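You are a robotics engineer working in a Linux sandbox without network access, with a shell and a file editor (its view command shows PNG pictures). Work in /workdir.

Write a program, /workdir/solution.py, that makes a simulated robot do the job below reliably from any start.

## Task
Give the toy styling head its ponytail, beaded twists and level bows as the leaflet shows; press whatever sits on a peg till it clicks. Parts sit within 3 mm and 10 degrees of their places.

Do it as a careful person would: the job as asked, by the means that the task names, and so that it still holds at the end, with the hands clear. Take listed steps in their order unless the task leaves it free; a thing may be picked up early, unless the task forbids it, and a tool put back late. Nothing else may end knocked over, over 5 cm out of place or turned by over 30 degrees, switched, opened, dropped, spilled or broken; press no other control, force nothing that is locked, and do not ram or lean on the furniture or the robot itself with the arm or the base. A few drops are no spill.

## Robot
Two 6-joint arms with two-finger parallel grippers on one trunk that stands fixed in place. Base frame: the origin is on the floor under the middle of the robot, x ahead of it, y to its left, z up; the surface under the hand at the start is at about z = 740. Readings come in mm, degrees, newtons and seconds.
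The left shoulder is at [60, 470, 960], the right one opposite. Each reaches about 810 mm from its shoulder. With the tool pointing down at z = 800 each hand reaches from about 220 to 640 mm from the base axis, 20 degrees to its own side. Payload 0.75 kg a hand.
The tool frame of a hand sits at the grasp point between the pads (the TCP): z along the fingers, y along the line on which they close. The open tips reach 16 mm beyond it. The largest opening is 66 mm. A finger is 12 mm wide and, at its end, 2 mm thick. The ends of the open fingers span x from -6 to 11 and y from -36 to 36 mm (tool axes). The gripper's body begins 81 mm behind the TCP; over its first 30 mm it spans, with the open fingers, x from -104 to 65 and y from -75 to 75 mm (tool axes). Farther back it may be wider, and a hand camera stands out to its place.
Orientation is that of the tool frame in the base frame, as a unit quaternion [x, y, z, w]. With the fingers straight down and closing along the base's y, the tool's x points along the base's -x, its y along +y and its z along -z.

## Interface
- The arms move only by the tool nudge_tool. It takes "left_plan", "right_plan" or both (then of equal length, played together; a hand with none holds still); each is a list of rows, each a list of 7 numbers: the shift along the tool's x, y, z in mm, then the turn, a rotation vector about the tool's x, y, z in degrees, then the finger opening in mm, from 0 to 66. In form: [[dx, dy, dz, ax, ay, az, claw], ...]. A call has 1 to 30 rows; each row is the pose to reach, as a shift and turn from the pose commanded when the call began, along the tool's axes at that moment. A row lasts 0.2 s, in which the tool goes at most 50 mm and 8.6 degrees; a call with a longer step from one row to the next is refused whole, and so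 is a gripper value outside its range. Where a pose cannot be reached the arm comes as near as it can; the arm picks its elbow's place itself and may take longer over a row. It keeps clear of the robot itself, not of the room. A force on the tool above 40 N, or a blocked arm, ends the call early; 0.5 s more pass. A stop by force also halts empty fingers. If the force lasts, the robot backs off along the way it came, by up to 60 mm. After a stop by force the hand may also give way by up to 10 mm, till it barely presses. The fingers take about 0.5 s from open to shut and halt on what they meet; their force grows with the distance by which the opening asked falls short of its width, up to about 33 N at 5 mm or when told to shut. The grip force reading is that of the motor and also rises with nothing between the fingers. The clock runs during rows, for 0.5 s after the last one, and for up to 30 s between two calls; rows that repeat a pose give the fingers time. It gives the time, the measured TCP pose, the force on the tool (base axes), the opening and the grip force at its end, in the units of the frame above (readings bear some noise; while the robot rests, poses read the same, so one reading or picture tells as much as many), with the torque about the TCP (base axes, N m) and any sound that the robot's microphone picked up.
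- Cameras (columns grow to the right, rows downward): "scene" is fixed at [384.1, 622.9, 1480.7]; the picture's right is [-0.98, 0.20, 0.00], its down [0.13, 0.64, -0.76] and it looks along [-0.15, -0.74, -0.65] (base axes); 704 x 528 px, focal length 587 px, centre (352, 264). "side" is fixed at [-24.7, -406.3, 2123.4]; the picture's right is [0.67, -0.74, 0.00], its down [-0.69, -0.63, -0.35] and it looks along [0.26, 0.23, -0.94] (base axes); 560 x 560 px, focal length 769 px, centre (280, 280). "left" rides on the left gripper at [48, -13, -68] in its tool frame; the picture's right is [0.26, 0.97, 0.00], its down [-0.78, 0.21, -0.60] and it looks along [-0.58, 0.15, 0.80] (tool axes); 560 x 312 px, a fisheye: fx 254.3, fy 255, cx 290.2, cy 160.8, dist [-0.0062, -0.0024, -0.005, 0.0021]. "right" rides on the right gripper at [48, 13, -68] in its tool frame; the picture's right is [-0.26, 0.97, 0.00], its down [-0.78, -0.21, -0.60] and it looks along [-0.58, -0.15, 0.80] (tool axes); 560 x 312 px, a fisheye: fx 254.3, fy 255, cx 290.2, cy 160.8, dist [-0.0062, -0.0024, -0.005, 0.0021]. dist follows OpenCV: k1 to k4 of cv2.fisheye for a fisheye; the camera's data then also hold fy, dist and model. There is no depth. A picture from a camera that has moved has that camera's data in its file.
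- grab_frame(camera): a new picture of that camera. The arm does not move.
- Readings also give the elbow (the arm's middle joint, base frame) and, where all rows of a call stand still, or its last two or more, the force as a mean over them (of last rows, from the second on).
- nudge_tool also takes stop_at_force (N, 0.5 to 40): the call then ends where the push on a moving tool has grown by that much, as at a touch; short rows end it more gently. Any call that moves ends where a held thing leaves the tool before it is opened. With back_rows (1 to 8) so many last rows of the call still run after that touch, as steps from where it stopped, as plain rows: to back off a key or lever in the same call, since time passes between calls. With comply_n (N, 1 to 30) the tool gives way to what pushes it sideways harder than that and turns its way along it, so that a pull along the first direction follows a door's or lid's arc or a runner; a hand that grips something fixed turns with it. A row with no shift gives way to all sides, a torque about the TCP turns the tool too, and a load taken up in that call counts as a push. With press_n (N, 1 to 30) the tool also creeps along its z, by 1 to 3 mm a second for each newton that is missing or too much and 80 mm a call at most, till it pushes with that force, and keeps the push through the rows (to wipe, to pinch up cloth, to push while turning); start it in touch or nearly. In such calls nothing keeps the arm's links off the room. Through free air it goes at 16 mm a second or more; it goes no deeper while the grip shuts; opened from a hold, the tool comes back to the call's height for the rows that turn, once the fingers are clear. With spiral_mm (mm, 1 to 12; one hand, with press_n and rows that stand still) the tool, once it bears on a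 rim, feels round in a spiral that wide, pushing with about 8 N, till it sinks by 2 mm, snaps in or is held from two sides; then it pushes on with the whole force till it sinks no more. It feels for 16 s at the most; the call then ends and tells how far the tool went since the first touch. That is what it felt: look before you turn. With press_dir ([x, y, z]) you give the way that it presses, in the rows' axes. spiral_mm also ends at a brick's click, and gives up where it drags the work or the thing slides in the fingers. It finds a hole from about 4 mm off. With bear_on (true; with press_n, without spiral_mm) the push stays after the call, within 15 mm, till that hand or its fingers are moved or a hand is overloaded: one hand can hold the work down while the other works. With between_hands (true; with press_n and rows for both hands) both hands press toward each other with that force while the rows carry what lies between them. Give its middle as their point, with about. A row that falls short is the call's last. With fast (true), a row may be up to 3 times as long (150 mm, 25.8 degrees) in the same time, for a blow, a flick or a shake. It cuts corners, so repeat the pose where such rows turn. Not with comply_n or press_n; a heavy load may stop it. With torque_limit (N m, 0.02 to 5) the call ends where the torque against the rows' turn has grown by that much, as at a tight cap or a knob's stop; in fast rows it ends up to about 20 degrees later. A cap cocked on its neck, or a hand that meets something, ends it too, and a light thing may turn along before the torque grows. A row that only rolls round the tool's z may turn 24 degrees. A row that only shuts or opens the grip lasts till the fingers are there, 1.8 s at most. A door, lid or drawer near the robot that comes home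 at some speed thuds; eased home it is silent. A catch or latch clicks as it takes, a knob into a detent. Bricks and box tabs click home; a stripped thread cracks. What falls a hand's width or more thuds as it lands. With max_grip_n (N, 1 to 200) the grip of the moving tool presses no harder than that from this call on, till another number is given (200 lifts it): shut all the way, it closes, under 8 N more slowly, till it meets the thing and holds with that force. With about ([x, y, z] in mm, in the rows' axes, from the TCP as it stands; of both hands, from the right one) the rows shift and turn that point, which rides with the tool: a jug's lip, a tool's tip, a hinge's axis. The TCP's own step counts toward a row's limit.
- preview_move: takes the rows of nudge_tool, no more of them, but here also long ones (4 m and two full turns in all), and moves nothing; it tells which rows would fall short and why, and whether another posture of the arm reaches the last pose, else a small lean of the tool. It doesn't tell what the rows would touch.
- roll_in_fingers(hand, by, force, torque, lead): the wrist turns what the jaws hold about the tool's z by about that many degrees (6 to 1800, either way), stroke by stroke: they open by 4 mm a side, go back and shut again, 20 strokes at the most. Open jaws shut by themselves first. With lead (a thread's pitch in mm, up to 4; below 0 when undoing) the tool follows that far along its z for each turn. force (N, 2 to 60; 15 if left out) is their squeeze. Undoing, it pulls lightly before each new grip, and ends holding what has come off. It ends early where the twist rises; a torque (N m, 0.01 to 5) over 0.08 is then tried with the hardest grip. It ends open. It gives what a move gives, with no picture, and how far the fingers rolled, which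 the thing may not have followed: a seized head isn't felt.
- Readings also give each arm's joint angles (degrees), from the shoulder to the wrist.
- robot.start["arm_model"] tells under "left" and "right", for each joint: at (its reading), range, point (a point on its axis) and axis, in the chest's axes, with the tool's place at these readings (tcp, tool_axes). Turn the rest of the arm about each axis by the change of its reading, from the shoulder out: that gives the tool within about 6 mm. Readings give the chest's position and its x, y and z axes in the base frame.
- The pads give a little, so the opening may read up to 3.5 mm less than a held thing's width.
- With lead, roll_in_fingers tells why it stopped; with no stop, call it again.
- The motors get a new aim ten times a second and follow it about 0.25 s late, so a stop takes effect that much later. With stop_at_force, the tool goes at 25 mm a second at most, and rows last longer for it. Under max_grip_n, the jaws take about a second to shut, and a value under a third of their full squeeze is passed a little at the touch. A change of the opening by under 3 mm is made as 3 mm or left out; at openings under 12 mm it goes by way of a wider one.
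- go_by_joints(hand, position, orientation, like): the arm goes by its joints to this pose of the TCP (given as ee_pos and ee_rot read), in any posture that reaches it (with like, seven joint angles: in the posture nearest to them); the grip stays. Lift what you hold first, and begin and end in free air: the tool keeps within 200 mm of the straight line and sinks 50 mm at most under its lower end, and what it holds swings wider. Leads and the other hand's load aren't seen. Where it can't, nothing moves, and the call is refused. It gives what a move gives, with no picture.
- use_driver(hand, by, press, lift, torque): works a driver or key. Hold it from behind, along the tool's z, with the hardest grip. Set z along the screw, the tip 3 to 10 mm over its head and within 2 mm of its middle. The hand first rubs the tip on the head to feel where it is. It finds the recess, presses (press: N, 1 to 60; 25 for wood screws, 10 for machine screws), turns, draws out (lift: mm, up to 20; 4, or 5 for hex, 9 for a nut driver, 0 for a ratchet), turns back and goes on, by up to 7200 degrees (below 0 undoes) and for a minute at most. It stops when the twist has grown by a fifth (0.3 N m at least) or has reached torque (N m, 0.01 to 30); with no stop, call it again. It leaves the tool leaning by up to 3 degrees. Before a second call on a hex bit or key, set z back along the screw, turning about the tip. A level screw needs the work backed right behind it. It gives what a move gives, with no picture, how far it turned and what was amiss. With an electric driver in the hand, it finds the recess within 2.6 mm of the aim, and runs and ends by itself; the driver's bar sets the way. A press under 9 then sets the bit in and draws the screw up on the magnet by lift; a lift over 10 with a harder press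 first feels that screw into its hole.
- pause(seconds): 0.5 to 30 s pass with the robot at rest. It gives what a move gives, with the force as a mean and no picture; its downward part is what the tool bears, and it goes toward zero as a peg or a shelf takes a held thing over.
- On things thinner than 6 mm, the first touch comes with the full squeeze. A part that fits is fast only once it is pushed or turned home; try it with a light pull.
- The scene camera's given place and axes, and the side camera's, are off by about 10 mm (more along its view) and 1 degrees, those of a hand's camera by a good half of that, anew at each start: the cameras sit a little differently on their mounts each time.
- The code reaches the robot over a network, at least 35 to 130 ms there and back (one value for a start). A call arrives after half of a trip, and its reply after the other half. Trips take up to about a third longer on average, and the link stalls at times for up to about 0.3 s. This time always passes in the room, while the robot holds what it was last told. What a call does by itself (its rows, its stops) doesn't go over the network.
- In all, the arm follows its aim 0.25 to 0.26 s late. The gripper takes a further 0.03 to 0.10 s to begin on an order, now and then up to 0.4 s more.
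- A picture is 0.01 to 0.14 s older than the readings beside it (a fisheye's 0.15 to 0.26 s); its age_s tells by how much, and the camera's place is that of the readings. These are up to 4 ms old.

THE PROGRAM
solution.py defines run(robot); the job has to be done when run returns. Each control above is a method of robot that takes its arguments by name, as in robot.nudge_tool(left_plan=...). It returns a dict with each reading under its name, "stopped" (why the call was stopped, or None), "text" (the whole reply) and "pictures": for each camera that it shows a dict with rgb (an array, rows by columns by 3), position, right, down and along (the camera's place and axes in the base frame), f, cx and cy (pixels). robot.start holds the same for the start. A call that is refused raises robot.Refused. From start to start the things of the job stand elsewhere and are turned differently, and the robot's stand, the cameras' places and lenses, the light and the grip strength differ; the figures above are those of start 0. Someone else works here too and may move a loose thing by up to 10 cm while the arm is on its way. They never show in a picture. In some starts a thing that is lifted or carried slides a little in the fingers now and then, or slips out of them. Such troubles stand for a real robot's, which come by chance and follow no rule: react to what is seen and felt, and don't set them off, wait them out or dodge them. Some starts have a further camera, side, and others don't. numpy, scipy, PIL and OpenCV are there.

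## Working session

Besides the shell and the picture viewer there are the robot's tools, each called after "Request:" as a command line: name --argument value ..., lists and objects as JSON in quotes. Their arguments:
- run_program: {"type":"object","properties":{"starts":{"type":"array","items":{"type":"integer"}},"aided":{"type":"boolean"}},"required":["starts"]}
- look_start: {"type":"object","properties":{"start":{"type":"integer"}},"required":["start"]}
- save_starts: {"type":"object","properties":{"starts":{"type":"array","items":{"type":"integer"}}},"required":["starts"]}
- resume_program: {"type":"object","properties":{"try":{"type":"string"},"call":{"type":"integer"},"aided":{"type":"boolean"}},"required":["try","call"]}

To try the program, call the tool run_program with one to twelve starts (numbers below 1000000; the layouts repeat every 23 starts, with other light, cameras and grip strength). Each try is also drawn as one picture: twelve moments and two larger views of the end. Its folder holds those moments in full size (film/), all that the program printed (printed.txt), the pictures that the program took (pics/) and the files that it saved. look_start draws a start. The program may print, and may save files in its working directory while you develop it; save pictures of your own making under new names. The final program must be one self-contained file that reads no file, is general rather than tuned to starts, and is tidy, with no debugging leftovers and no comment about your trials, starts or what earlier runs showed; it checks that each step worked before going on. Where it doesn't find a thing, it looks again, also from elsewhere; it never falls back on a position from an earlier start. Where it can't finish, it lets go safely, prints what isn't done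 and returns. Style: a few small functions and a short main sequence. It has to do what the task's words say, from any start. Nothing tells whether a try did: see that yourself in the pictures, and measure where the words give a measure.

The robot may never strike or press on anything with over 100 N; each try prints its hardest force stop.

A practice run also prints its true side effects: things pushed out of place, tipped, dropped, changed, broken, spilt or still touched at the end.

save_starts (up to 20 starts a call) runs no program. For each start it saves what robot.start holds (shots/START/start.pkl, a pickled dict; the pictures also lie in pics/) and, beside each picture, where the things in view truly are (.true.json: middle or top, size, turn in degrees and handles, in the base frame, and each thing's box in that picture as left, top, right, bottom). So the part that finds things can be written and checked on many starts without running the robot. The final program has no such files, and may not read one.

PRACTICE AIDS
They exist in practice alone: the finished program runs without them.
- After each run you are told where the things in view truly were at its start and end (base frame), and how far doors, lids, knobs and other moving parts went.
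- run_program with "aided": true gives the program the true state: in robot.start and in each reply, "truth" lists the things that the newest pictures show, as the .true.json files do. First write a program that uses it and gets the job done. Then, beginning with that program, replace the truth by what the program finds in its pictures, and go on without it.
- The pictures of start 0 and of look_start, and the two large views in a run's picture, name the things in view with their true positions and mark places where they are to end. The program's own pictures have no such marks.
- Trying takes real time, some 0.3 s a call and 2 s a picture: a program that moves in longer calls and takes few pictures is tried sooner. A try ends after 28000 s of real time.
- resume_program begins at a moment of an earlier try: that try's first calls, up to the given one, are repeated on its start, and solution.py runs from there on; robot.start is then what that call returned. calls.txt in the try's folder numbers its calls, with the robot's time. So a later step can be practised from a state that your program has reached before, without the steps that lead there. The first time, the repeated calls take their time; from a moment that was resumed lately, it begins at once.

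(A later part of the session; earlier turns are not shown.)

```bash
cd /workdir && cat src/c_vision.py src/d_world.py
```

```text
# ---------------------------------------------------------------- pictures

HUES = {'blue': (211, 20, 0.36), 'green': (176, 18, 0.38), 'pink': (322, 28, 0.24),     # hue, its spread,
        'purple': (259, 20, 0.36), 'yellow': (59, 17, 0.38), 'lilac': (253, 28, 0.13)}  # least saturation
CONTRAST = np.array([[0.25, 0.25, 0.25], [0.7, -0.7, 0], [-0.4, -0.4, 0.8]], np.float32)


def ramp(value, zero, one):
    return np.clip((value - zero) / (one - zero), 0, 1)


def colour_maps(rgb):
    """For each colour, how surely each pixel has it."""
    smooth = cv2.GaussianBlur(rgb.astype(np.float32), (0, 0), 0.7)
    hue, saturation, value = cv2.split(cv2.cvtColor(smooth, cv2.COLOR_RGB2HSV))
    red, green, blue = cv2.split(smooth)
    maps = {name: ramp(abs((hue - middle + 180) % 360 - 180), spread + 4, spread - 4)
            * ramp(saturation, least - 0.05, least + 0.05) * ramp(value * saturation, 14, 26)
            for name, (middle, spread, least) in HUES.items()}
    greenness = (green - (red + blue) / 2) / (green + 10)
    bright = float(np.percentile(value, 80))
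    maps['mat'] = ramp(greenness, 0.07, 0.11) * ramp(value, 45, 70) * (1 - maps['green'])
    maps['dark'] = ramp(value, 0.62 * bright, 0.5 * bright) * (1 - maps['mat']) * ramp(value * saturation, 45, 30)
    maps['white'] = ramp(greenness, 0.11, 0.07) * ramp(value, 0.45 * bright, 0.6 * bright) * ramp(saturation, 0.27, 0.2)
    return maps


def sample(image, pixels):
    return cv2.remap(image, pixels.astype(np.float32), None, cv2.INTER_LINEAR, borderMode=cv2.BORDER_REPLICATE)


class Picture:
    """A picture of a hand's fisheye camera."""

    def __init__(self, shot):
        self.maps = colour_maps(shot['rgb'])
        self.contrast = shot['rgb'].astype(np.float32) @ CONTRAST.T
        self.size = np.array(shot['rgb'].shape[1::-1])
        self.focal, self.centre = np.array([shot['f'], shot['fy']]), np.array([shot['cx'], shot['cy']])
        self.lens = np.r_[shot['dist'][::-1], 1]

    def project(self, points):
        aside = norm(points[..., :2], axis=-1, keepdims=True) + 1e-9
        angle = np.arctan2(aside, points[..., 2:])
        return self.centre + self.focal * points[..., :2] / aside * angle * np.polyval(self.lens, angle ** 2)

    def slope(self, points):
        """How the pixels of these points move with them: n x 2 x 3."""
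        return np.stack([self.project(points + d) - self.project(points - d) for d in np.eye(3) / 20], -1) * 10

    def ray(self, pixel):
        aside = (pixel - self.centre) / self.focal
        angle = norm(aside) / np.polyval(self.lens, norm(aside) ** 2)
        return np.r_[np.sin(angle) * unit(aside), np.cos(angle)]

    def shows(self, pixels, border=5):
        inside = ((pixels > border) & (pixels < self.size - 1 - border)).all(-1)
        return inside & (norm(pixels - self.centre, axis=-1) < 267 - border)


class Outline(NamedTuple):
    """Points on the outline of one piece."""
    colour: str
    points: np.ndarray      # in the camera's frame
    pixels: np.ndarray
    normals: np.ndarray     # outward, in the picture
    probe: float            # how many pixels to either side the colour is looked for

    def only(self, keep):
        return self._replace(points=self.points[keep], pixels=self.pixels[keep], normals=self.normals[keep])


def outline_of(picture, colour, points):
    """The whole outline of a convex piece, given in the camera's frame; None if it is out of sight."""
    middle = points.mean(0)
    facing = points @ frame(middle, middle, [1, 0.01, 0.02])[:3, :3]
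    if middle[2] < 10 or facing[:, 2].min() < 2:
        return None
    flat = (facing[:, :2] / facing[:, 2:] * picture.focal).astype(np.float32)
    hull = cv2.convexHull(flat, returnPoints=False)[:, 0]
    hull = np.r_[hull, hull[0]]
    along = np.r_[0, np.cumsum(norm(np.diff(flat[hull], axis=0), axis=1))]
    stops = np.linspace(0, along[-1], int(np.clip(along[-1] / 3, 12, 120)), endpoint=False)
    rim = np.stack([np.interp(stops, along, c) for c in points[hull].T], 1)
    pixels = picture.project(rim)
    normals = unit(np.roll(pixels, -1, 0) - np.roll(pixels, 1, 0))[:, ::-1] * [1, -1]
    thickness = 4 * cv2.contourArea(flat[hull]) / along[-1]
    return Outline(colour, rim, pixels, normals, np.clip(thickness / 8, 1.5, 5))


def fill(image, outline, value):
    cv2.fillPoly(image, [np.round(outline.pixels * 16).astype(np.int32)], value, shift=4)


def visible_parts(picture, outlines, hidden):
    """Cuts each outline down to where no nearer piece hides it and another colour lies beside it."""
    order = np.argsort([-norm(o.points, axis=1).mean() for o in outlines])
    ranks = np.zeros(picture.size[::-1], np.int32)
    for rank, k in enumerate(order, 1):
        fill(ranks, outlines[k], rank)
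    ranks[hidden > 0] = len(order) + 1
    colours = np.array([''] + [outlines[k].colour or '' for k in order] + [''])
    cut = list(outlines)
    for rank, k in enumerate(order, 1):
        o = outlines[k]
        across = o.pixels + o.normals * np.array([-2.5, -1.5, 1.5, 3.5])[:, None, None]
        found = ranks[tuple(np.clip(np.round(across).astype(int), 0, picture.size - 1).T[::-1])]
        alike = colours[found] == o.colour
        keep = (alike & (found <= rank))[:, :2].all(1) & (~alike & (found < rank))[:, 2:].all(1)
        cut[k] = o.only(keep & picture.shows(o.pixels))
    return cut


def best_shift(picture, outlines, spread):
    """The shift, within this covariance, at which the outlines fit the colours best, and that fit (0 to 1)."""
    steps = 1.5 * np.arange(-32, 33)
    shifts = np.stack(np.meshgrid(steps, steps), -1).reshape(-1, 2)
    surprise = np.einsum('ni,ij,nj->n', shifts, inv(spread + np.eye(2)), shifts) / 12
    shifts, surprise = shifts[surprise < 1], surprise[surprise < 1]
    fit = 0
    for o in outlines:
        at, colour = o.pixels + shifts[:, None], picture.maps[o.colour]
        fit += np.maximum(sample(colour, at - o.probe * o.normals) - sample(colour, at + o.probe * o.normals), 0).sum(1)
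    fit /= sum(len(o.pixels) for o in outlines)
    best = np.argmax(fit - 0.15 * surprise)
    return shifts[best], fit[best]


def find_edges(picture, outline, offset, reach):
    """How far along its normal the true edge lies from each outline point, and where one was found at all."""
    steps = np.arange(-reach - 4, reach + 4.01, 0.5)
    lines = outline.pixels[:, None] + offset + outline.normals[:, None] * steps[:, None]
    beside = [lines + k * outline.normals[:, None, ::-1] * [1, -1] for k in (-1, 0, 1)]
    colour, contrast = (sum(sample(image, at) for at in beside) / 3
                        for image in (picture.maps[outline.colour], picture.contrast))
    total, k, rows = np.cumsum(colour, 1), np.arange(8, len(steps) - 8), np.arange(len(lines))
    drop = (total[:, k - 2] - total[:, k - 7] - total[:, k + 6] + total[:, k + 1]) / 5
    best = np.argmax(drop - 0.25 * abs(steps[k]) / max(reach, 3), 1)
    edge = steps[k[best]]
    for _ in range(2):
        middle = np.clip(np.round((edge - steps[0]) * 2).astype(int), 6, len(steps) - 7)
        window = contrast[rows[:, None], middle[:, None] + np.arange(-6, 7)]
        outer = window[:, -3:].mean(1, keepdims=True)
        change = window[:, :3].mean(1, keepdims=True) - outer
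        strength = (change ** 2).sum(2) + 1e-6
        inside = np.clip(((window[:, 2:-2] - outer) * change).sum(2) / strength, -0.1, 1.1)
        edge = steps[middle] + (inside.sum(1) - 4.5) / 2
    found = (drop[rows, best] > 0.55) & (strength[:, 0] > 18 ** 2) & (abs(edge) <= reach + 0.5)
    return edge + outline.normals @ offset, found


def blobs(picture, colour, hidden):
    """The middle and the area of each patch of this colour."""
    mask = cv2.morphologyEx(((picture.maps[colour] > 0.5) & (hidden == 0)).astype(np.uint8), cv2.MORPH_OPEN, np.ones((2, 2)))
    contours, _ = cv2.findContours(mask, cv2.RETR_LIST, cv2.CHAIN_APPROX_SIMPLE)
    moments = [cv2.moments(c) for c in contours if cv2.contourArea(c, True) < -25]
    return [(np.array([m['m10'], m['m01']]) / m['m00'] - 0.5, m['m00']) for m in moments]
# ---------------------------------------------------------------- what is where

SEEN = 0.45     # the least fit of an outline that counts as a sighting


class Body:
    """A frame whose pose in its parent's frame (None: the room) is uncertain."""

    def __init__(self, name, parent=None, pose=np.eye(4)):
        self.name, self.parent, self.pose = name, parent, pose
        self.shape = SHAPES.get(name)
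        self.pieces = self.shape.pieces if self.shape else []
        self.slot = None        # its six rows of the covariance
        self.known = False      # whether it is thought to be at its pose
        self.fit = None         # how well the last picture bore that out; None if it was not in view
        self.in_view = 0.0      # how much of its outline that picture could show

    def local(self):
        return self.pose, np.eye(6)

    def correct(self, change):
        self.pose = self.pose @ to_pose(change)

    def place(self):
        return self.local()[0] if self.parent is None else self.parent.place() @ self.local()[0]

    def sensitivity(self, size):
        """How the errors of all bodies move this one, in its own axes."""
        pose, own = self.local()
        rows = np.zeros((6, size)) if self.parent is None else adjoint(inv(pose)) @ self.parent.sensitivity(size)
        rows[:, self.slot] += own
        return rows


class Joints(Body):
    """An arm, whose joints stand at their readings plus unknown offsets."""

    def __init__(self, side):
        super().__init__('joints')
        self.side, self.reading, self.offsets = side, np.zeros(6), np.zeros(6)

    def local(self):
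        q = self.reading + self.offsets
        return forward(self.side, q), jacobian(self.side, q)

    def correct(self, change):
        self.offsets = self.offsets + change


class World:
    """An iterated Kalman filter over all bodies."""

    def __init__(self):
        self.bodies, self.covariance = [], np.zeros((0, 0))
        self.things = [self.add(Body(name)) for name in ['head', 'leaflet'] + [step.part for step in STEPS]]
        self.head, self.leaflet, *self.parts = self.things

    def add(self, body, doubt=np.ones(6)):
        body.slot = slice(len(self.covariance), len(self.covariance) + 6)
        self.bodies.append(body)
        self.covariance = np.pad(self.covariance, (0, 6))
        self.loosen(body, doubt)
        return body

    def loosen(self, body, doubt, axes=np.eye(4)):
        """Adds doubt about three shifts and three turns; axes is the body's pose in the frame they refer to."""
        scale = np.kron(np.eye(2), axes[:3, :3].T) * doubt
        self.covariance[body.slot, body.slot] += scale @ scale.T

    def fade(self, body, share):
        self.covariance[body.slot] *= share
        self.covariance[:, body.slot] *= share

    def put(self, body, parent, pose, doubt):
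        """Starts a body afresh; the doubt is along the parent's axes."""
        body.parent, body.pose, body.known = parent, pose, True
        self.fade(body, 0)
        self.loosen(body, doubt, pose)

    def missing(self):
        return [body for body in [self.head] + self.parts if not body.known]

    def view(self, camera, picture, bodies):
        """The visible outlines of the hand's fingers and these (body, pose) pairs, and what the fingers hide."""
        hidden, eye = np.zeros(picture.size[::-1], np.uint8), inv(camera.place())
        fingers = [outline_of(picture, c, apply(inv(camera.pose), p)) for c, p in camera.parent.pieces]
        fingers = [o for o in fingers if o]
        for o in fingers:
            fill(hidden, o, 1)
        pairs = [(body, outline_of(picture, c, apply(eye @ pose, p))) for body, pose in bodies for c, p in body.pieces]
        pairs = [(body, o) for body, o in pairs if o]
        hidden = cv2.dilate(hidden, np.ones((3, 3)))
        cut = visible_parts(picture, [o for _, o in pairs], hidden)
        outlines = {camera.parent: finger_outlines(picture, fingers)}
        for (body, _), o in zip(pairs, cut):
            if o.colour and len(o.pixels) >= 3:
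                outlines.setdefault(body, []).append(o)
        return outlines, hidden

    def observe(self, camera, picture, movable=None):
        """Corrects all poses by one picture. movable is a body that may have shifted, and its doubt if so."""
        size = len(self.covariance)
        spread, moved = self.covariance, np.zeros(size)
        for reach in (5, 3, 2):
            placed = [(b, b.place()) for b in self.things if b.known]
            outlines, _ = self.view(camera, picture, placed)
            if any(part.parent is camera.parent for part in self.parts):
                del outlines[camera.parent]
            eye, eye_rows, evidence = inv(camera.place()), camera.sensitivity(size), []
            for body in self.bodies:
                body.fit = None
                if count(outlines.get(body, [])) < 8:
                    continue
                seen_at = eye @ body.place()
                whole = outline_of(picture, None, apply(seen_at, np.concatenate([points for _, points in body.pieces])))
                body.in_view = count(outlines[body]) / len(whole.pixels) if whole else 0
                rows = body.sensitivity(size) - adjoint(inv(seen_at)) @ eye_rows
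                middle = np.concatenate([o.points for o in outlines[body]]).mean(0, keepdims=True)
                drift = np.concatenate([edge_slopes(picture, seen_at, middle, n[None]) for n in np.eye(2)]) @ rows
                offset, body.fit = best_shift(picture, outlines[body], drift @ spread @ drift.T)
                if movable and body is movable[0] and reach == 5:
                    offset = self.follow(*movable, picture, outlines[body], drift, offset)
                if body.fit > SEEN:
                    evidence += [(rows, *e) for o in outlines[body] for e in edge_evidence(picture, seen_at, o, offset, reach)]
            change, spread = solve(evidence, inv(self.covariance), moved, reach)
            moved += change
            for body in self.bodies:
                body.correct(change[body.slot])
        self.covariance = (spread + spread.T) / 2

    def follow(self, body, doubt, picture, outlines, drift, offset):
        """Looks farther afield for a body, and lets it go there if it fits clearly better."""
        before = self.covariance.copy()
        self.loosen(body, doubt, body.pose)
        farther, fit = best_shift(picture, outlines, drift @ self.covariance @ drift.T)
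        if fit > body.fit + 0.08:
            body.fit = fit
            return farther
        self.covariance = before
        return offset

    def discover(self, camera, picture):
        """Looks anew for what is missing, and for loose parts that fit badly. Tells whether it found any."""
        doubtful = [p for p in self.parts if p.parent is None and p.fit is not None and p.fit < 0.7 and p.in_view > 0.75]
        for part in doubtful:
            part.known = part.fit > SEEN
        wanted = sorted(self.missing() + [p for p in doubtful if p.known], key=lambda b: -len(b.pieces))
        return any([self.find(camera, picture, body) for body in wanted])

    def find(self, camera, picture, body):
        _, hidden = self.view(camera, picture, [])
        guesses = [guess_pose(picture, camera.place(), hidden, body, pixel, area)
                   for pixel, area in blobs(picture, body.pieces[0][0], hidden)]
        for fit, pose in sorted(filter(None, guesses), key=lambda guess: -guess[0]):
            rivals = [p for p in self.parts if p.known and p.parent is None and p is not body and overlap(p, body, pose)]
            if any(len(rival.pieces) >= len(body.pieces) for rival in rivals) or (body.known and fit < body.fit + 0.1):
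                continue
            if self.on_mat(camera, picture, body, pose):
                for rival in rivals:
                    rival.known = False
                self.put(body, None, pose, [12, 12, 0.2, 0.2, 0.2, 8 if body.shape.lies or not body.shape.round else 0.1])
                if body is self.head:
                    self.put(self.leaflet, None, pose @ shift(153, -124), [20, 20, 0.2, 0.2, 0.2, 3])
                return True
        return False

    def on_mat(self, camera, picture, body, pose):
        """Whether a body at this pose would stand clear of the head, with the mat round it."""
        fixed = [(b, b.place()) for b in self.things if b.known and (b.parent or b not in self.parts)]
        alone, among = (self.view(camera, picture, others + [(body, pose)])[0].get(body, []) for others in ([], fixed))
        if count(among) <= 0.7 * count(alone):
            return False
        around = np.concatenate([o.pixels + (o.probe + 2) * o.normals for o in among])
        return sample(picture.maps['mat'], around[None]).mean() > (0.3 if body is self.head else 0.6)


def count(outlines):
    return sum(len(o.pixels) for o in outlines)


def guess_pose(picture, eye, hidden, body, pixel, area):
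    """How well the body, at rest on the table, can explain a patch of its colour, and at what pose; or None."""
    key = apply(body.shape.rest, body.pieces[0][1])
    centre = (key.min(0) + key.max(0)) / 2

    def resting(pixel, yaw):
        ray = eye[:3, :3] @ picture.ray(pixel)
        spot = eye[:3, 3] + ray * (TABLE + centre[2] - eye[2, 3]) / min(ray[2], -0.1)
        return shift(*spot) @ turn('z', yaw) @ shift(*-centre) @ body.shape.rest

    pose = resting(pixel, 0)
    whole = outline_of(picture, None, apply(inv(eye) @ pose, body.pieces[0][1]))
    if not (whole and 150 < pose[0, 3] < 720 and abs(pose[1, 3]) < 560):
        return None
    expected = cv2.contourArea(whole.pixels.astype(np.float32))
    if not 0.45 < area / expected < (4.5 if body.name == 'bow' else 1.7):
        return None
    best = 0, 0, 0, 0
    for yaw in range(0, 360, 10) if body.shape.lies else range(0, 180, 15) if body.name == 'bow' else [0]:
        outlines = [outline_of(picture, c, apply(inv(eye) @ resting(pixel, yaw), p)) for c, p in body.pieces if c]
        if all(outlines):
            clear = share_in_view(picture, outlines, hidden)
            outlines = [o for o in visible_parts(picture, outlines, hidden) if len(o.pixels)]
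            if outlines:
                offset, fit = best_shift(picture, outlines, np.eye(2) * expected / 150)
                best = max(best, (fit * clear, clear, yaw, offset), key=lambda guess: guess[0])
    fit, clear, yaw, offset = best
    return (fit, resting(pixel + offset, yaw)) if fit > 0.55 and clear > 0.75 + 0.15 * body.shape.lies else None


def share_in_view(picture, outlines, hidden):
    pixels = np.concatenate([o.pixels for o in outlines])
    return (picture.shows(pixels) & (sample(hidden, pixels[None])[0] == 0)).mean()


def spheres_of(body, pose):
    spheres = np.array(body.shape.spheres, float)
    return np.c_[apply(pose, spheres[:, :3]), spheres[:, 3]]


def overlap(body, other, other_pose):
    a, b = spheres_of(body, body.place())[:, None], spheres_of(other, other_pose)
    return (norm(a[..., :3] - b[:, :3], axis=-1) < 0.8 * (a[..., 3] + b[:, 3])).any()


def finger_outlines(picture, fingers):
    """The edges of the finger tips that stand clear against the mat."""
    rear = np.zeros(picture.size[::-1], np.uint8)
    for o in fingers:
        if not o.colour:
            fill(rear, o, 1)
    tips = visible_parts(picture, [o for o in fingers if o.colour], cv2.dilate(rear, np.ones((7, 7))))
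    return [o for o in tips if len(o.pixels) >= 3]


def edge_slopes(picture, seen_at, points, normals):
    """How far these points move along these normals of the picture when their body shifts or turns."""
    push = np.einsum('ni,nij->nj', normals, picture.slope(points)) @ seen_at[:3, :3]
    return np.c_[push, RAD * np.cross(apply(inv(seen_at), points), push)]


def edge_evidence(picture, seen_at, outline, offset, reach):
    """The edges found along an outline, with the errors they share: a swelling and a shift of the whole piece."""
    misses, found = find_edges(picture, outline, offset, reach)
    if found.sum() < 3:
        return []
    o = outline.only(found)
    shared = 0.15 + 0.1 * picture.focal[0] / norm(o.points, axis=1).mean() + 0.002 * len(outline.pixels)
    return [(edge_slopes(picture, seen_at, o.points, o.normals), misses[found],
             np.c_[np.full(len(o.pixels), 1.5), o.normals] * shared)]


def solve(evidence, prior, moved, reach):
    """The change of all poses that best fits the edges, paying little heed to stray ones, and its covariance."""
    change = None
    for tolerance in (None, reach / 2, reach / 3, reach / 3):
        information, pull = prior.copy(), -prior @ moved
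        for rows, slopes, misses, shared in evidence:
            weights = np.full(len(misses), min(4.0, 120 / len(misses)))
            if tolerance:
                weights /= 1 + ((misses - slopes @ (rows @ change)) / tolerance) ** 2
            terms = np.c_[slopes, misses, shared]
            sums = terms.T @ (terms * weights[:, None])
            sums = sums[:7, :7] - sums[:7, 7:] @ inv(np.eye(3) + sums[7:, 7:]) @ sums[7:, :7]
            information += rows.T @ sums[:6, :6] @ rows
            pull += rows.T @ sums[:6, 6]
        change = np.linalg.solve(information, pull)
    return change, inv(information)
```

```bash
cd /workdir && cat src/e_plan.py src/f_arm.py src/g_task.py; cat x2.py dev.py build.py
```

```text
# ---------------------------------------------------------------- planning

TILTS = {False: (-30, -15, 0, 10, 20, 30, 40), True: (-105, -90, -75, 50, 60, 75, 90, 105, 120)}
HOVER = 45      # height over a part from which it is looked at and taken
STANDOFF = 22   # distance from the tip of a pin at which a part is lined up


def obstacles(world, leave_out=()):
    """Spheres that fill the robot's stand, the wall, and all things that have been seen."""
    spheres = [[(110, y, 793, 42) for y in range(-600, 601, 30)]]
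    if world.leaflet.known:
        spheres.append([(world.leaflet.pose[0, 3] + 190 + 1e6, 0, TABLE, 1e6)])
    spheres += [spheres_of(b, b.place()) for b in world.things if b.pose[:3, 3].any() and b not in leave_out]
    return np.concatenate(spheres)


def gripper_boxes(opening):
    """The gripper as boxes in the tool's frame: (low corner, high corner, the room it should be left)."""
    boxes = [((-22, -76, -102), (24, 76, -66), 3), ((-114, -24, -143), (22, 24, -92), 4),
             ((24, -26, -96), (67, 26, -68), 3), ((-48, -48, -230), (48, 48, -138), 4)]
    for x0, x1, thickness, z0, z1, room in ((-2.5, 8, 3.5, 12, 16, 0), (-4.5, 10, 5.7, 6, 12, 0), (-7.5, 12.5, 10.7, -6, 6, 0),
                                            (-13, 16, 17.5, -22, -6, 0), (-18, 24, 25, -34, -22, 1), (-23, 30, 36, -70, -34, 1)):
        boxes += [((x0, opening / 2, z0), (x1, opening / 2 + thickness, z1), room),
                  ((x0, -opening / 2 - thickness, z0), (x1, -opening / 2, z1), room)]
    return boxes


def box_clearance(frames, boxes, spheres):
    """For each frame, how far its boxes stay from all spheres, up to 30 mm."""
    centres = apply(inv(frames), spheres[:, :3])
    lows, highs, _ = zip(*boxes)
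    near = norm(np.clip(centres, np.min(lows, 0), np.max(highs, 0)) - centres, axis=-1) < spheres[:, 3] + 35
    gaps, centres = np.full(near.shape, 30.0), centres[near]
    gaps[near] = np.min([norm(np.clip(centres, low, high) - centres, axis=-1) - room for low, high, room in boxes], 0) \
        - np.broadcast_to(spheres[:, 3], near.shape)[near]
    return np.minimum(gaps.min(-1), 30)


def clearance(side, q, boxes, spheres):
    """How far the gripper and the forearm stay from all spheres, and how far the gripper stays over the table."""
    frames = links(side, q)
    room = np.minimum(box_clearance(frames[-1], boxes, spheres),
                      box_clearance(frames[2], [((-35, -35, 0), (35, 35, 330), 5)], spheres))
    heights = [apply(frames[-1], corners(*zip(low, high)))[..., 2].min(-1) - extra for low, high, extra in boxes]
    return room, np.min(heights, 0) - TABLE


def strain(q):
    """How awkward a posture is: infinite beyond the joints' range, large with a straight elbow or wrist."""
    cost = ramp(q[..., 2], 70, 32) ** 2 * 3 + ramp(q[..., 4], 40, 15) ** 2 * 2 + (q[..., 5] / 170) ** 2 * 0.3
    return np.where(((q > LOWEST) & (q < HIGHEST)).all(-1), cost + (q[..., 3] / 120) ** 2, np.inf)


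def stroke_costs(side, strokes, boxes, spheres):
    """The cost of each stroke, a row of tool poses: infinite where it is out of reach or runs into something."""
    q = inverse(side, strokes)
    costs = strain(q).max(-1)
    fine = np.isfinite(costs)
    if fine.any():
        room = clearance(side, q[fine], boxes, spheres[1:])
        floor = np.min([apply(strokes[fine], corners(*zip(low, high)))[..., 2].min(-1) - extra for low, high, extra in boxes], 0)
        room = np.minimum(room, 8 * (floor - TABLE)).min(-1)
        costs[fine] += np.where(room > 0, 3 * ramp(room, 8, 0) ** 2, np.inf)
    return costs


def grasp(shape, tilt):
    """The tool's pose in a part's frame, leaning from the part's axis so that the camera comes nearer to that axis."""
    cos, sin = abs(np.cos(tilt * RAD)), abs(np.sin(tilt * RAD))
    if shape.lies:
        depth = (shape.width / 2 - 2.5 - 5.2 * cos) / sin
    else:
        depth = (shape.grip - 2 - 5.2 * sin) / cos
    return shift(z=shape.grip) @ turn('y', 180 + tilt) @ shift(-2.7, 0, min(depth, 12) - 16)


def spins(shape):
    return turn('z', np.arange(0, 360, 15 if shape.round else 180))


def opening_for(shape):
    return min(shape.width + 14, 66)


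def options(shape, strokes, spheres):
    """For each hand and tilt, the least cost of a stroke of the part, and the spin about its axis that has it."""
    best = {}
    for (hand, side), tilt in product(SIDES.items(), TILTS[shape.lies]):
        tools = strokes @ spins(shape)[:, None] @ grasp(shape, tilt)
        costs = stroke_costs(side, tools, gripper_boxes(opening_for(shape)), spheres)
        best[hand, tilt] = costs.min(), spins(shape)[costs.argmin()]
    return best


def table_options(shape, pose, spheres):
    return options(shape, shift(z=np.array([0, HOVER / 2, HOVER])) @ pose, spheres)


def seat_options(world, part, carrier, step):
    stack = [p for p in world.parts if carrier in (p, p.parent) and carrier is not world.head]
    heights = np.array([0, step.travel / 2, step.travel + STANDOFF + 10])
    return options(part.shape, carrier.place() @ step.seat @ shift(z=heights), obstacles(world, stack + [part]))


class Carry(NamedTuple):
    cost: float
    hand: str
    take: np.ndarray    # the tool's pose in the part's frame when it is taken
    spin: np.ndarray    # from that to the tool's pose in the frame of the place it goes to


def best_carry(shape, sources, targets):
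    carries = []
    for (hand, tilt), (cost, spin) in sources.items():
        more, final = targets[hand, tilt]
        lean = ((tilt - 50) / 90) ** 2 if shape.lies else ((tilt - 28) / 35) ** 2
        carries.append(Carry(cost + more + lean, hand, spin @ grasp(shape, tilt), final @ inv(spin)))
    return min(carries, key=lambda carry: carry.cost)


def free_spots(world, part):
    """Poses on the mat, well clear of all else, where a part can be put down to be taken anew."""
    spheres, shape = obstacles(world, [part])[1:], part.shape
    spots = [(x, y) for x in range(240, 521, 35) for y in range(-280, 281, 35) if abs(y - world.head.pose[1, 3]) < 260
             and (norm(spheres[:, :2] - [x, y], axis=1) - spheres[:, 3]).min() > (45 if shape.lies else 32)]
    spots.sort(key=lambda spot: norm(np.subtract(spot, (300, 0.3 * part.pose[1, 3]))))
    yaws = range(0, 360, 45) if shape.lies else [0] if shape.round else range(0, 180, 45)
    return [shift(x, y, TABLE) @ turn('z', yaw) @ shape.rest for x, y in spots[:24:2] for yaw in yaws]


def plan_carry(world, part, carrier, step):
    """How to carry a part: to its seat (None) if that goes well enough, else to a spot on the mat."""
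    shape, spheres = part.shape, obstacles(world, [part])
    sources, seats = table_options(shape, part.pose, spheres), seat_options(world, part, carrier, step)
    best = best_carry(shape, sources, seats), None
    least = best[0].cost
    for spot in free_spots(world, part) if least > 4 else []:
        between = table_options(shape, spot, spheres)
        first = best_carry(shape, sources, between)
        cost = first.cost + best_carry(shape, between, seats).cost + 2
        if cost < least:
            best, least = (first, spot), cost
    return least, *best


def route(side, start, goal, boxes, spheres):
    """Postures that lead from start to goal in free air: straight if possible, else with the arm raised."""
    routes = []
    for rise, fold in product((0, 6, 12, 20, 30, 42), (0, 1, -0.5)):
        lift = np.array([0, -rise, fold * rise, 0, 0, 0])
        stops = np.array([start, start + lift, goal + lift, goal])
        if rise and ((stops[1:3, 1:3] < [-90, 20]).any() or (stops[1:3, 2] > 170).any()):
            continue
        q = np.concatenate([np.linspace(a, b, 2 + int(abs(b - a).max() / 2)) for a, b in zip(stops, stops[1:])])
        at = forward(side, q)[:, :3, 3]
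        wanted = np.minimum(0.3 * np.minimum(norm(at - at[0], axis=1), norm(at - at[-1], axis=1)), 25)
        routes.append(((np.minimum(*clearance(side, q, boxes, spheres)) - wanted).min(), stops))
        if routes[-1][0] > 0:
            break
    return max(routes, key=lambda r: r[0])
# ---------------------------------------------------------------- moving an arm

PARKED = np.array([10.0, -25, 105, 0, 95, 0])
WOBBLE = np.array([0.6, 0.6, 0.6, 0.12, 0.12, 0.12])    # what the joint offsets leave unexplained
SAG = np.array([0, 0.14, 0.15, 0.5, 0.35, 0])           # degrees for each N m of weight
PLAY = np.array([0.22, 0.1, 0.5, 0.2, 0.35, 0.2])       # how far a joint trails its aim
LOADED_PLAY = np.array([0, 0.08, 0, 0, 0, 0])           # and how much more for each N m


def joint_angles(reply, name):
    """An arm's joint readings, refined by the reading of its tool's pose."""
    q = np.delete(reply[name + '_joint angles'], 2)
    pose = shift(*reply[name + '_ee_pos'])
    pose[:3, :3] = Rotation.from_quat(reply[name + '_ee_rot']).as_matrix()
    weights = np.array([8, 8, 8, 15, 15, 15])
    rows = np.r_[jacobian(SIDES[name], q) * weights[:, None], 25 * np.eye(6)]
    miss = np.r_[to_vector(inv(forward(SIDES[name], q)) @ pose) * weights, np.zeros(6)]
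    return q + np.linalg.lstsq(rows, miss, rcond=None)[0]


class Hand:
    """One arm with its gripper and camera. Its soft joints are aimed ahead of where they are to go."""

    def __init__(self, robot, world, name):
        self.robot, self.world, self.name, self.side = robot, world, name, SIDES[name]
        self.joints = world.add(Joints(self.side), [1, 1, 1, 2.5, 2.5, 2.5])
        self.tool = world.add(Body('tool', self.joints), WOBBLE)
        self.camera = world.add(Body('camera', self.tool, camera_mount(self.side)), [5, 4, 6, 0.6, 0.6, 0.6])
        self.opening, self.way, self.learnt = 66, np.zeros(6), np.zeros((2, 6))
        self.read(robot.start)
        self.aim = self.q

    @property
    def q(self):
        return self.joints.reading

    def read(self, reply):
        q = joint_angles(reply, self.name)
        share = np.exp(-(abs(q - self.q) @ [6, 6, 6, 2, 2, 1] + 1) / 200)
        self.world.fade(self.tool, share)
        self.world.loosen(self.tool, WOBBLE * np.sqrt(1 - share ** 2))
        self.tool.pose = to_pose(to_vector(self.tool.pose) * share)
        self.joints.reading, self.gap = q, reply[self.name + '_finger_gap']
        self.tool.pieces = finger_pieces(self.gap)
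        return reply

    def posture(self, tool):
        """The joint readings at which the tool truly has this pose."""
        return inverse(self.side, tool @ inv(self.tool.pose)) - self.joints.offsets

    def lead(self, q, way):
        """How far ahead of q the joints must be aimed to get there when they move this way."""
        load = gravity(self.side, q)
        return way * (PLAY + LOADED_PLAY * abs(load)) - SAG * load + np.where(way > 0, *self.learnt) * abs(way)

    def send(self, aims, pace=40, **options):
        """Runs through these joint aims at so many mm a row; gives the last reply."""
        rows, heard = [], ''
        for a, b in zip([self.aim] + aims, aims):
            probe = forward(self.side, np.linspace(a, b, 9))
            steps = np.array([to_vector(step) for step in inv(probe[:-1]) @ probe[1:]])
            length = max(norm(steps[:, :3], axis=1).max() / pace, norm(steps[:, 3:], axis=1).max() / 8)
            rows += list(np.linspace(a, b, 2 + int(8 * length))[1:])
        rows.append(aims[-1])
        for first in range(0, len(rows), 20):
            batch, start = rows[first:first + 20], inv(forward(self.side, self.aim))
            plan = [[*map(float, to_vector(start @ forward(self.side, row))), float(self.opening)] for row in batch]
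            reply = self.read(self.robot.nudge_tool(**{self.name + '_plan': plan}, **options))
            self.aim = batch[-1]
            if reply['stopped']:
                self.aim, self.way = self.q + self.lead(self.q, np.zeros(6)), np.zeros(6)
                break
        return reply

    def move(self, postures, pace=40, learn=True):
        """Goes through these postures."""
        aims, here = [], self.q
        for q in postures:
            way = np.where(abs(q - here) > 0.02, np.sign(q - here), self.way)
            aims.append(q + self.lead(q, way))
            self.way, here = way, q
        reply = self.send(aims, pace)
        if learn and not reply['stopped']:
            self.learnt += 0.8 * np.clip(here - self.q, -0.4, 0.4) * [self.way > 0, self.way < 0]
        return reply

    def glide(self, goal, pace=15, learn=True):
        """Takes the tool to a pose along a straight line."""
        start = self.tool.place()
        change = to_vector(inv(start) @ goal)
        shares = np.linspace(0, 1, 2 + int(norm(change[:3]) / pace))[1:]
        return self.move([self.posture(start @ to_pose(change * share)) for share in shares], pace, learn)

    def jump(self, q):
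        """Goes to a posture by the joints, which also makes the aim known exactly."""
        aim = forward(self.side, q)
        self.read(self.robot.go_by_joints(hand=self.name, position=aim[:3, 3].tolist(), like=np.insert(q, 2, 0).tolist(),
                                          orientation=Rotation.from_matrix(aim[:3, :3]).as_quat().tolist()))
        self.aim, self.way = q, np.zeros(6)

    def boxes(self):
        boxes = gripper_boxes(self.opening)
        for part in self.world.parts:
            if part.parent is self.tool:
                points = apply(part.pose, np.concatenate([points for _, points in part.pieces]))
                boxes.append((points.min(0), points.max(0), 0))
        return boxes

    def travel(self, goal):
        """Goes to a posture round everything that is in the way."""
        held = [part for part in self.world.parts if part.parent is self.tool]
        offsets = self.joints.offsets
        _, stops = route(self.side, self.q + offsets, goal + offsets, self.boxes(), obstacles(self.world, held))
        return self.move(list(stops[1:] - offsets))

    def grip(self, opening):
        self.opening = opening
        return self.send([self.aim] * 4)

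    def look(self, movable=None, discover=False):
        picture = Picture(self.robot.grab_frame(camera=self.name)['pictures'][self.name])
        self.world.observe(self.camera, picture, movable)
        if discover and self.world.discover(self.camera, picture):
            self.world.observe(self.camera, picture)

    def viewpoint(self, eye, target, roll=None):
        """The best posture from which the camera, near eye, looks at target; None if there is none."""
        cameras = frame(eye, np.subtract(target, eye), [1, 0.1, 0]) @ turn('z', np.arange(0, 360, 15))
        tools = cameras @ turn('x', -8) @ inv(self.camera.pose)
        q = self.posture(tools)
        costs = strain(q) + (abs(q[:, 5] - (self.q[5] if roll is None else roll)) / 60) ** 2
        costs[np.minimum(*clearance(self.side, inverse(self.side, tools), self.boxes(), obstacles(self.world))) < 20] = np.inf
        return q[costs.argmin()] if np.isfinite(costs.min()) else None
# ---------------------------------------------------------------- the job

# Where a hand's camera stands (x, y toward its own side, height), where it looks, and the roll of the wrist.
OVERVIEWS = [((330, 90, 400), (380, 20), 40), ((400, 140, 390), (500, 60), -60), ((420, 330, 340), (470, 260), -30),
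             ((300, 300, 330), (320, 240), 60), ((300, 120, 370), (290, 40), 130)]


def overview(hand, eye, target, roll):
    mirror = np.array([1, -hand.side, 1])
    q = hand.viewpoint(eye * mirror + TABLE * UP, np.r_[target, TABLE] * mirror, roll)
    if q is not None:
        hand.travel(q)
        hand.look(discover=True)
def run(robot):
    world=World(); hands={n:Hand(robot,world,n) for n in SIDES}
    for h in hands.values(): h.jump(PARKED)
    for h in hands.values():
        for v in OVERVIEWS: overview(h,*v)
        if h.name=='left': h.travel(PARKED)
    print([b.name for b in world.missing()])
    return world
import pickle as _pk, time as _tm
np.set_printoptions(suppress=True,linewidth=200,precision=2)
class Dev:
    def __init__(s,robot):
        s.r=robot; s.start=robot.start; s.Refused=robot.Refused; s.log=[('start',{},s.strip(robot.start))]; s.n=0
    def strip(s,rep):
        rep=dict(rep)
        if rep.get('pictures'): rep['pictures']={c:{k:v for k,v in p.items() if k!='rgb'} for c,p in rep['pictures'].items()}
        return rep
    def __getattr__(s,name):
        def call(**kw):
            s.n+=1
            try: rep=getattr(s.r,name)(**kw)
            except s.Refused as e:
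                s.log.append((name,kw,{'refused':str(e)})); print('#',s.n,'REFUSED',name,e); raise
            s.log.append((name,kw,s.strip(rep)))
            extra=[l for l in rep.get('text','').split('\n') if name!='grab_frame' and l and not l.startswith(('left_','right_','chest','t:','left joints','right joints'))]
            if extra or rep.get('stopped'): print('#',s.n,name,rep.get('stopped'),extra)
            return rep
        return call
    def save(s): _pk.dump(s.log,open('log.pkl','wb'))
_run=run
def run(robot):
    d=Dev(robot); t0=_tm.time(); c0=_tm.process_time()
    try: _run(d)
    finally:
        d.save(); print('calls',d.n,'real',round(_tm.time()-t0),'cpu',round(_tm.process_time()-c0))
import sys,glob
def source(): return '\n\n'.join(open(f).read() for f in sorted(glob.glob('/workdir/src/*.py')))
if __name__=='__main__':
    s=source()
    for f in sys.argv[1:]: s+='\n\n'+open(f).read()
    open('/workdir/solution.py','w').write(s); open('/workdir/sol.py','w').write(source())
```

```bash
cd /workdir && cat tools.py t5.py tplan.py tplan.sh mont.py lay.py; ls runs v shots | head -80
```

```text
import os; os.environ['OMP_NUM_THREADS']='1'; os.environ['OPENBLAS_NUM_THREADS']='1'
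import build,sys,time,pickle,glob; exec(compile(build.source(),'sol.py','exec')); open('/workdir/sol.py','w').write(build.source())
from lay import truth
from mont import mont
np.set_printoptions(suppress=True,linewidth=200,precision=2)
HEAD={0:(378,-100),3:(478,100),4:(428,0),9:(428,-100),10:(478,50),12:(478,-50),18:(478,-150)}
for L,p in (((1,2,11,14,19,22),(428,-150)),((5,13),(478,-100)),((6,15),(378,-100)),((7,8,17,20),(428,-50)),((16,21),(428,50))):
    for i in L: HEAD[i]=p
NM={'ponytail stem':'stem','pink toy scrunchie':'scrunchie','yellow ponytail ring':'ring','curly hair puff':'puff','green toy bow':'bow'}
def short(n): return NM.get(n) or n.split()[0]+' '+n.split()[-1]
def tpose(t):
    n=short(t['name']); sh=SHAPES[n]; x,y,_=t['centre']
    if sh.lies: return shift(x,y,TABLE)@turn('z',t['yaw']-(90 if n=='stem' else 0))@shift(20-t['size'][2]/2)@sh.rest
    return shift(x,y,TABLE)@turn('z',t['yaw']+90)
def tparts(i): return [(short(t['name']),tpose(t)) for t in truth(i%23) if short(t['name']) in SHAPES]
def make(i):
    w=World(); w.put(w.head,None,shift(*HEAD[i%23],TABLE),np.ones(6))
    for n,T in tparts(i):
        w.put(next(p for p in w.missing() if p.name==n),None,T,np.ones(6))
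    return w
def errors(w,i):
    T=tparts(i); out=[]
    for p in w.parts:
        if not p.known: out.append(p.name+':?'); continue
        if p.parent: continue
        d=min((t for n,t in T if n==p.name),key=lambda t:norm(t[:3,3]-p.pose[:3,3]))
        e=p.pose[:3,3]-d[:3,3]; s=f'{p.name[:2]+p.name.split()[-1][:2]}:{e[0]:.0f},{e[1]:.0f}'
        if p.shape.lies or not p.shape.round: a=to_vector(p.pose@inv(d))[5]; s+=f'/{(a+90)%180-90 if not p.shape.round else a:.0f}'
        out.append(s)
    return ' '.join(out)
def overlay(world,camera,picture,rgb,sc=2,text=''):
    im=cv2.resize((255*(rgb[...,::-1]/255.)**.75).astype(np.uint8),None,fx=sc,fy=sc,interpolation=cv2.INTER_CUBIC)
    outs,_=world.view(camera,picture,[(b,b.place()) for b in world.things if b.known])
    for b,O in outs.items():
        col=(0,255,255) if b.fit and b.fit>SEEN else (0,0,255)
        for o in O:
            for u in np.round(((o.pixels+.5)*sc-.5)*16).astype(int): cv2.circle(im,tuple(map(int,u)),12,col,-1,cv2.LINE_AA,4)
        if O and b.fit is not None: cv2.putText(im,f'{b.fit*10:.0f}',tuple(map(int,O[0].pixels.max(0)*sc)),0,.4,(255,0,0),1)
    cv2.putText(im,text,(3,14),0,.5,(0,255,255),1)
    return im
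class End(BaseException): pass
class Replay:
    class Refused(Exception): pass
    def __init__(s,run,last=10**9):
        s.dir=glob.glob(f'/workdir/runs/{run:03d}_*')[0]; s.no=int(s.dir.split('start')[1].split('_')[0]); s.log=pickle.load(open(s.dir+'/log.pkl','rb')); s.start=s.log[0][2]; s.n=0; s.last=last
        F=sorted((f for f in glob.glob(s.dir+'/pics/*.png') if '/000_' not in f),key=lambda f:int(f.split('/')[-1].split('_')[0])); s.files=dict(zip([i for i,e in enumerate(s.log) if e[0]=='grab_frame'],F))
    def __getattr__(s,name):
        def call(**kw):
            s.n+=1
            if s.n>=len(s.log) or s.n>s.last or s.log[s.n][0]!=name: print('replay ends at',s.n,name); raise End
            rep=s.log[s.n][2]
            if name=='grab_frame':
                c=kw['camera']; s.rgb=cv2.imread(s.files[s.n])[...,::-1].copy(); rep=dict(rep,pictures={c:dict(rep['pictures'][c],rgb=s.rgb)})
            return rep
        return call
from tools import *
exec(open('x2.py').read()); _l=Hand.look
def look(s,**k):
    _l(s,**k); ims.append(overlay(s.world,s.camera,Picture(dict(r.log[r.n][2]['pictures'][s.name],rgb=r.rgb)),r.rgb,text=str(r.n)))
Hand.look=look
for n in map(int,sys.argv[1:]):
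    r=Replay(n); ims=[]; w=run(r); pickle.dump([(b.name,b.pose,b.known) for b in w.things],open(f'v/w{r.no%23}.pkl','wb'))
    print(n,r.no,'head',to_vector(w.head.pose)[[0,1,5]].round(0),'leaf',to_vector(inv(w.head.pose)@w.leaflet.pose)[[0,1,5]].round(0),errors(w,r.no))
mont([ims[i] for i in (0,1,2,5,6,7)],'v/a.png',2,.8); pickle.dump(ims,open('v/ims.pkl','wb'))
from tools import *
for i in map(int,sys.argv[1:]):
    w=make(i); out=[]; t0=time.time()
    for step in LEAFLET:
        carrier=next(b for b in [w.head]+w.parts if b.name==step.onto); s=step.part[:2]+step.part.split()[-1][:2]+':'; tot=0
        for k in range(3):
            plans=[(plan_carry(w,p,carrier,step),p) for p in w.parts if p.name==step.part and p.parent is None]
            (cost,c,spot),part=min(plans,key=lambda x:x[0][0]); tot=max(tot,c.cost)
            tilt=round(np.degrees(np.arctan2(c.take[2,0],-c.take[2,2])))
            if c.cost==np.inf:
                a=min(v[0] for v in table_options(part.shape,part.pose,obstacles(w,[part])).values()); b=min(v[0] for v in seat_options(w,part,carrier,step).values())
                s+=f'INF(pick {a:.1f} seat {b:.1f} at {(part.pose[:2,3]-w.head.pose[:2,3]).round()} ax {part.pose[:2,2 if part.shape.lies else 1].round(1)})'; break
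            s+=f'{c.hand[0]}{tilt}/{c.cost:.1f}'
            if spot is None: break
            part.pose=spot; s+='>>'
        part.parent,part.pose=carrier,step.seat
        if tot>2.5 or '>' in s: out.append(s)
    print(i,HEAD[i],' '.join(out),f'{time.time()-t0:.0f}s',flush=True)
(python3 tplan.py 0 1 2 3 4 5 6 7 8 9 10 11 > /tmp/p1.txt 2>&1 &  python3 tplan.py 12 13 14 15 16 17 18 19 20 21 22 > /tmp/p2.txt 2>&1; wait); cat /tmp/p1.txt /tmp/p2.txt
import sys,cv2,numpy as np
def mont(files,out,cols=2,scale=1.0,crop=None,label=True):
    ims=[]
    for f in files:
        im=cv2.imread(f) if isinstance(f,str) else f
        if crop: im=im[crop[1]:crop[3],crop[0]:crop[2]]
        im=cv2.resize(im,None,fx=scale,fy=scale,interpolation=cv2.INTER_CUBIC if scale>1 else cv2.INTER_AREA)
        if label and isinstance(f,str): cv2.putText(im,f.split('/')[-1][:-4],(3,14),0,.5,(0,255,255),1)
        ims.append(im)
    H=max(i.shape[0] for i in ims);W=max(i.shape[1] for i in ims)
    ims=[cv2.copyMakeBorder(i,0,H-i.shape[0],0,W-i.shape[1],cv2.BORDER_CONSTANT) for i in ims]
    while len(ims)%cols: ims.append(np.zeros_like(ims[0]))
    cv2.imwrite(out,np.vstack([np.hstack(ims[i:i+cols]) for i in range(0,len(ims),cols)]))
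if __name__=='__main__':
    a=sys.argv[1:]; crop=None
    if a[2].count(',')==3: crop=list(map(int,a.pop(2).split(',')))
    mont(a[2:],'v/a.png',int(a[0]),float(a[1]),crop)
import json,glob,numpy as np
def truth(i):
    out={}
    for f in glob.glob(f'shots/{i}/pics/*.true.json'):
        for t in json.load(open(f))['things']:
            out[(t['name'],tuple(t['centre']))]=t
    return list(out.values())
if __name__=='__main__':
    for i in range(26):
        T=truth(i)
        print(i,len(T),' '.join(f"{''.join(w[:2] for w in t['name'].split())}({t['centre'][0]:.0f},{t['centre'][1]:.0f},{t['centre'][2]:.0f}|{t['yaw']:.0f},{t['tilt']})" for t in sorted(T,key=lambda t:t['name'])))
runs:
003_start2
004_start0
005_start0
006_start23
007_start1
008_start1

shots:
0
1
10
11
12
13
14
15
16
17
18
19
2
20
21
22
23
24
25
3
4
5
6
7
8
9

v:
a.png
b.png
c.png
ims.pkl
w1.pkl
```

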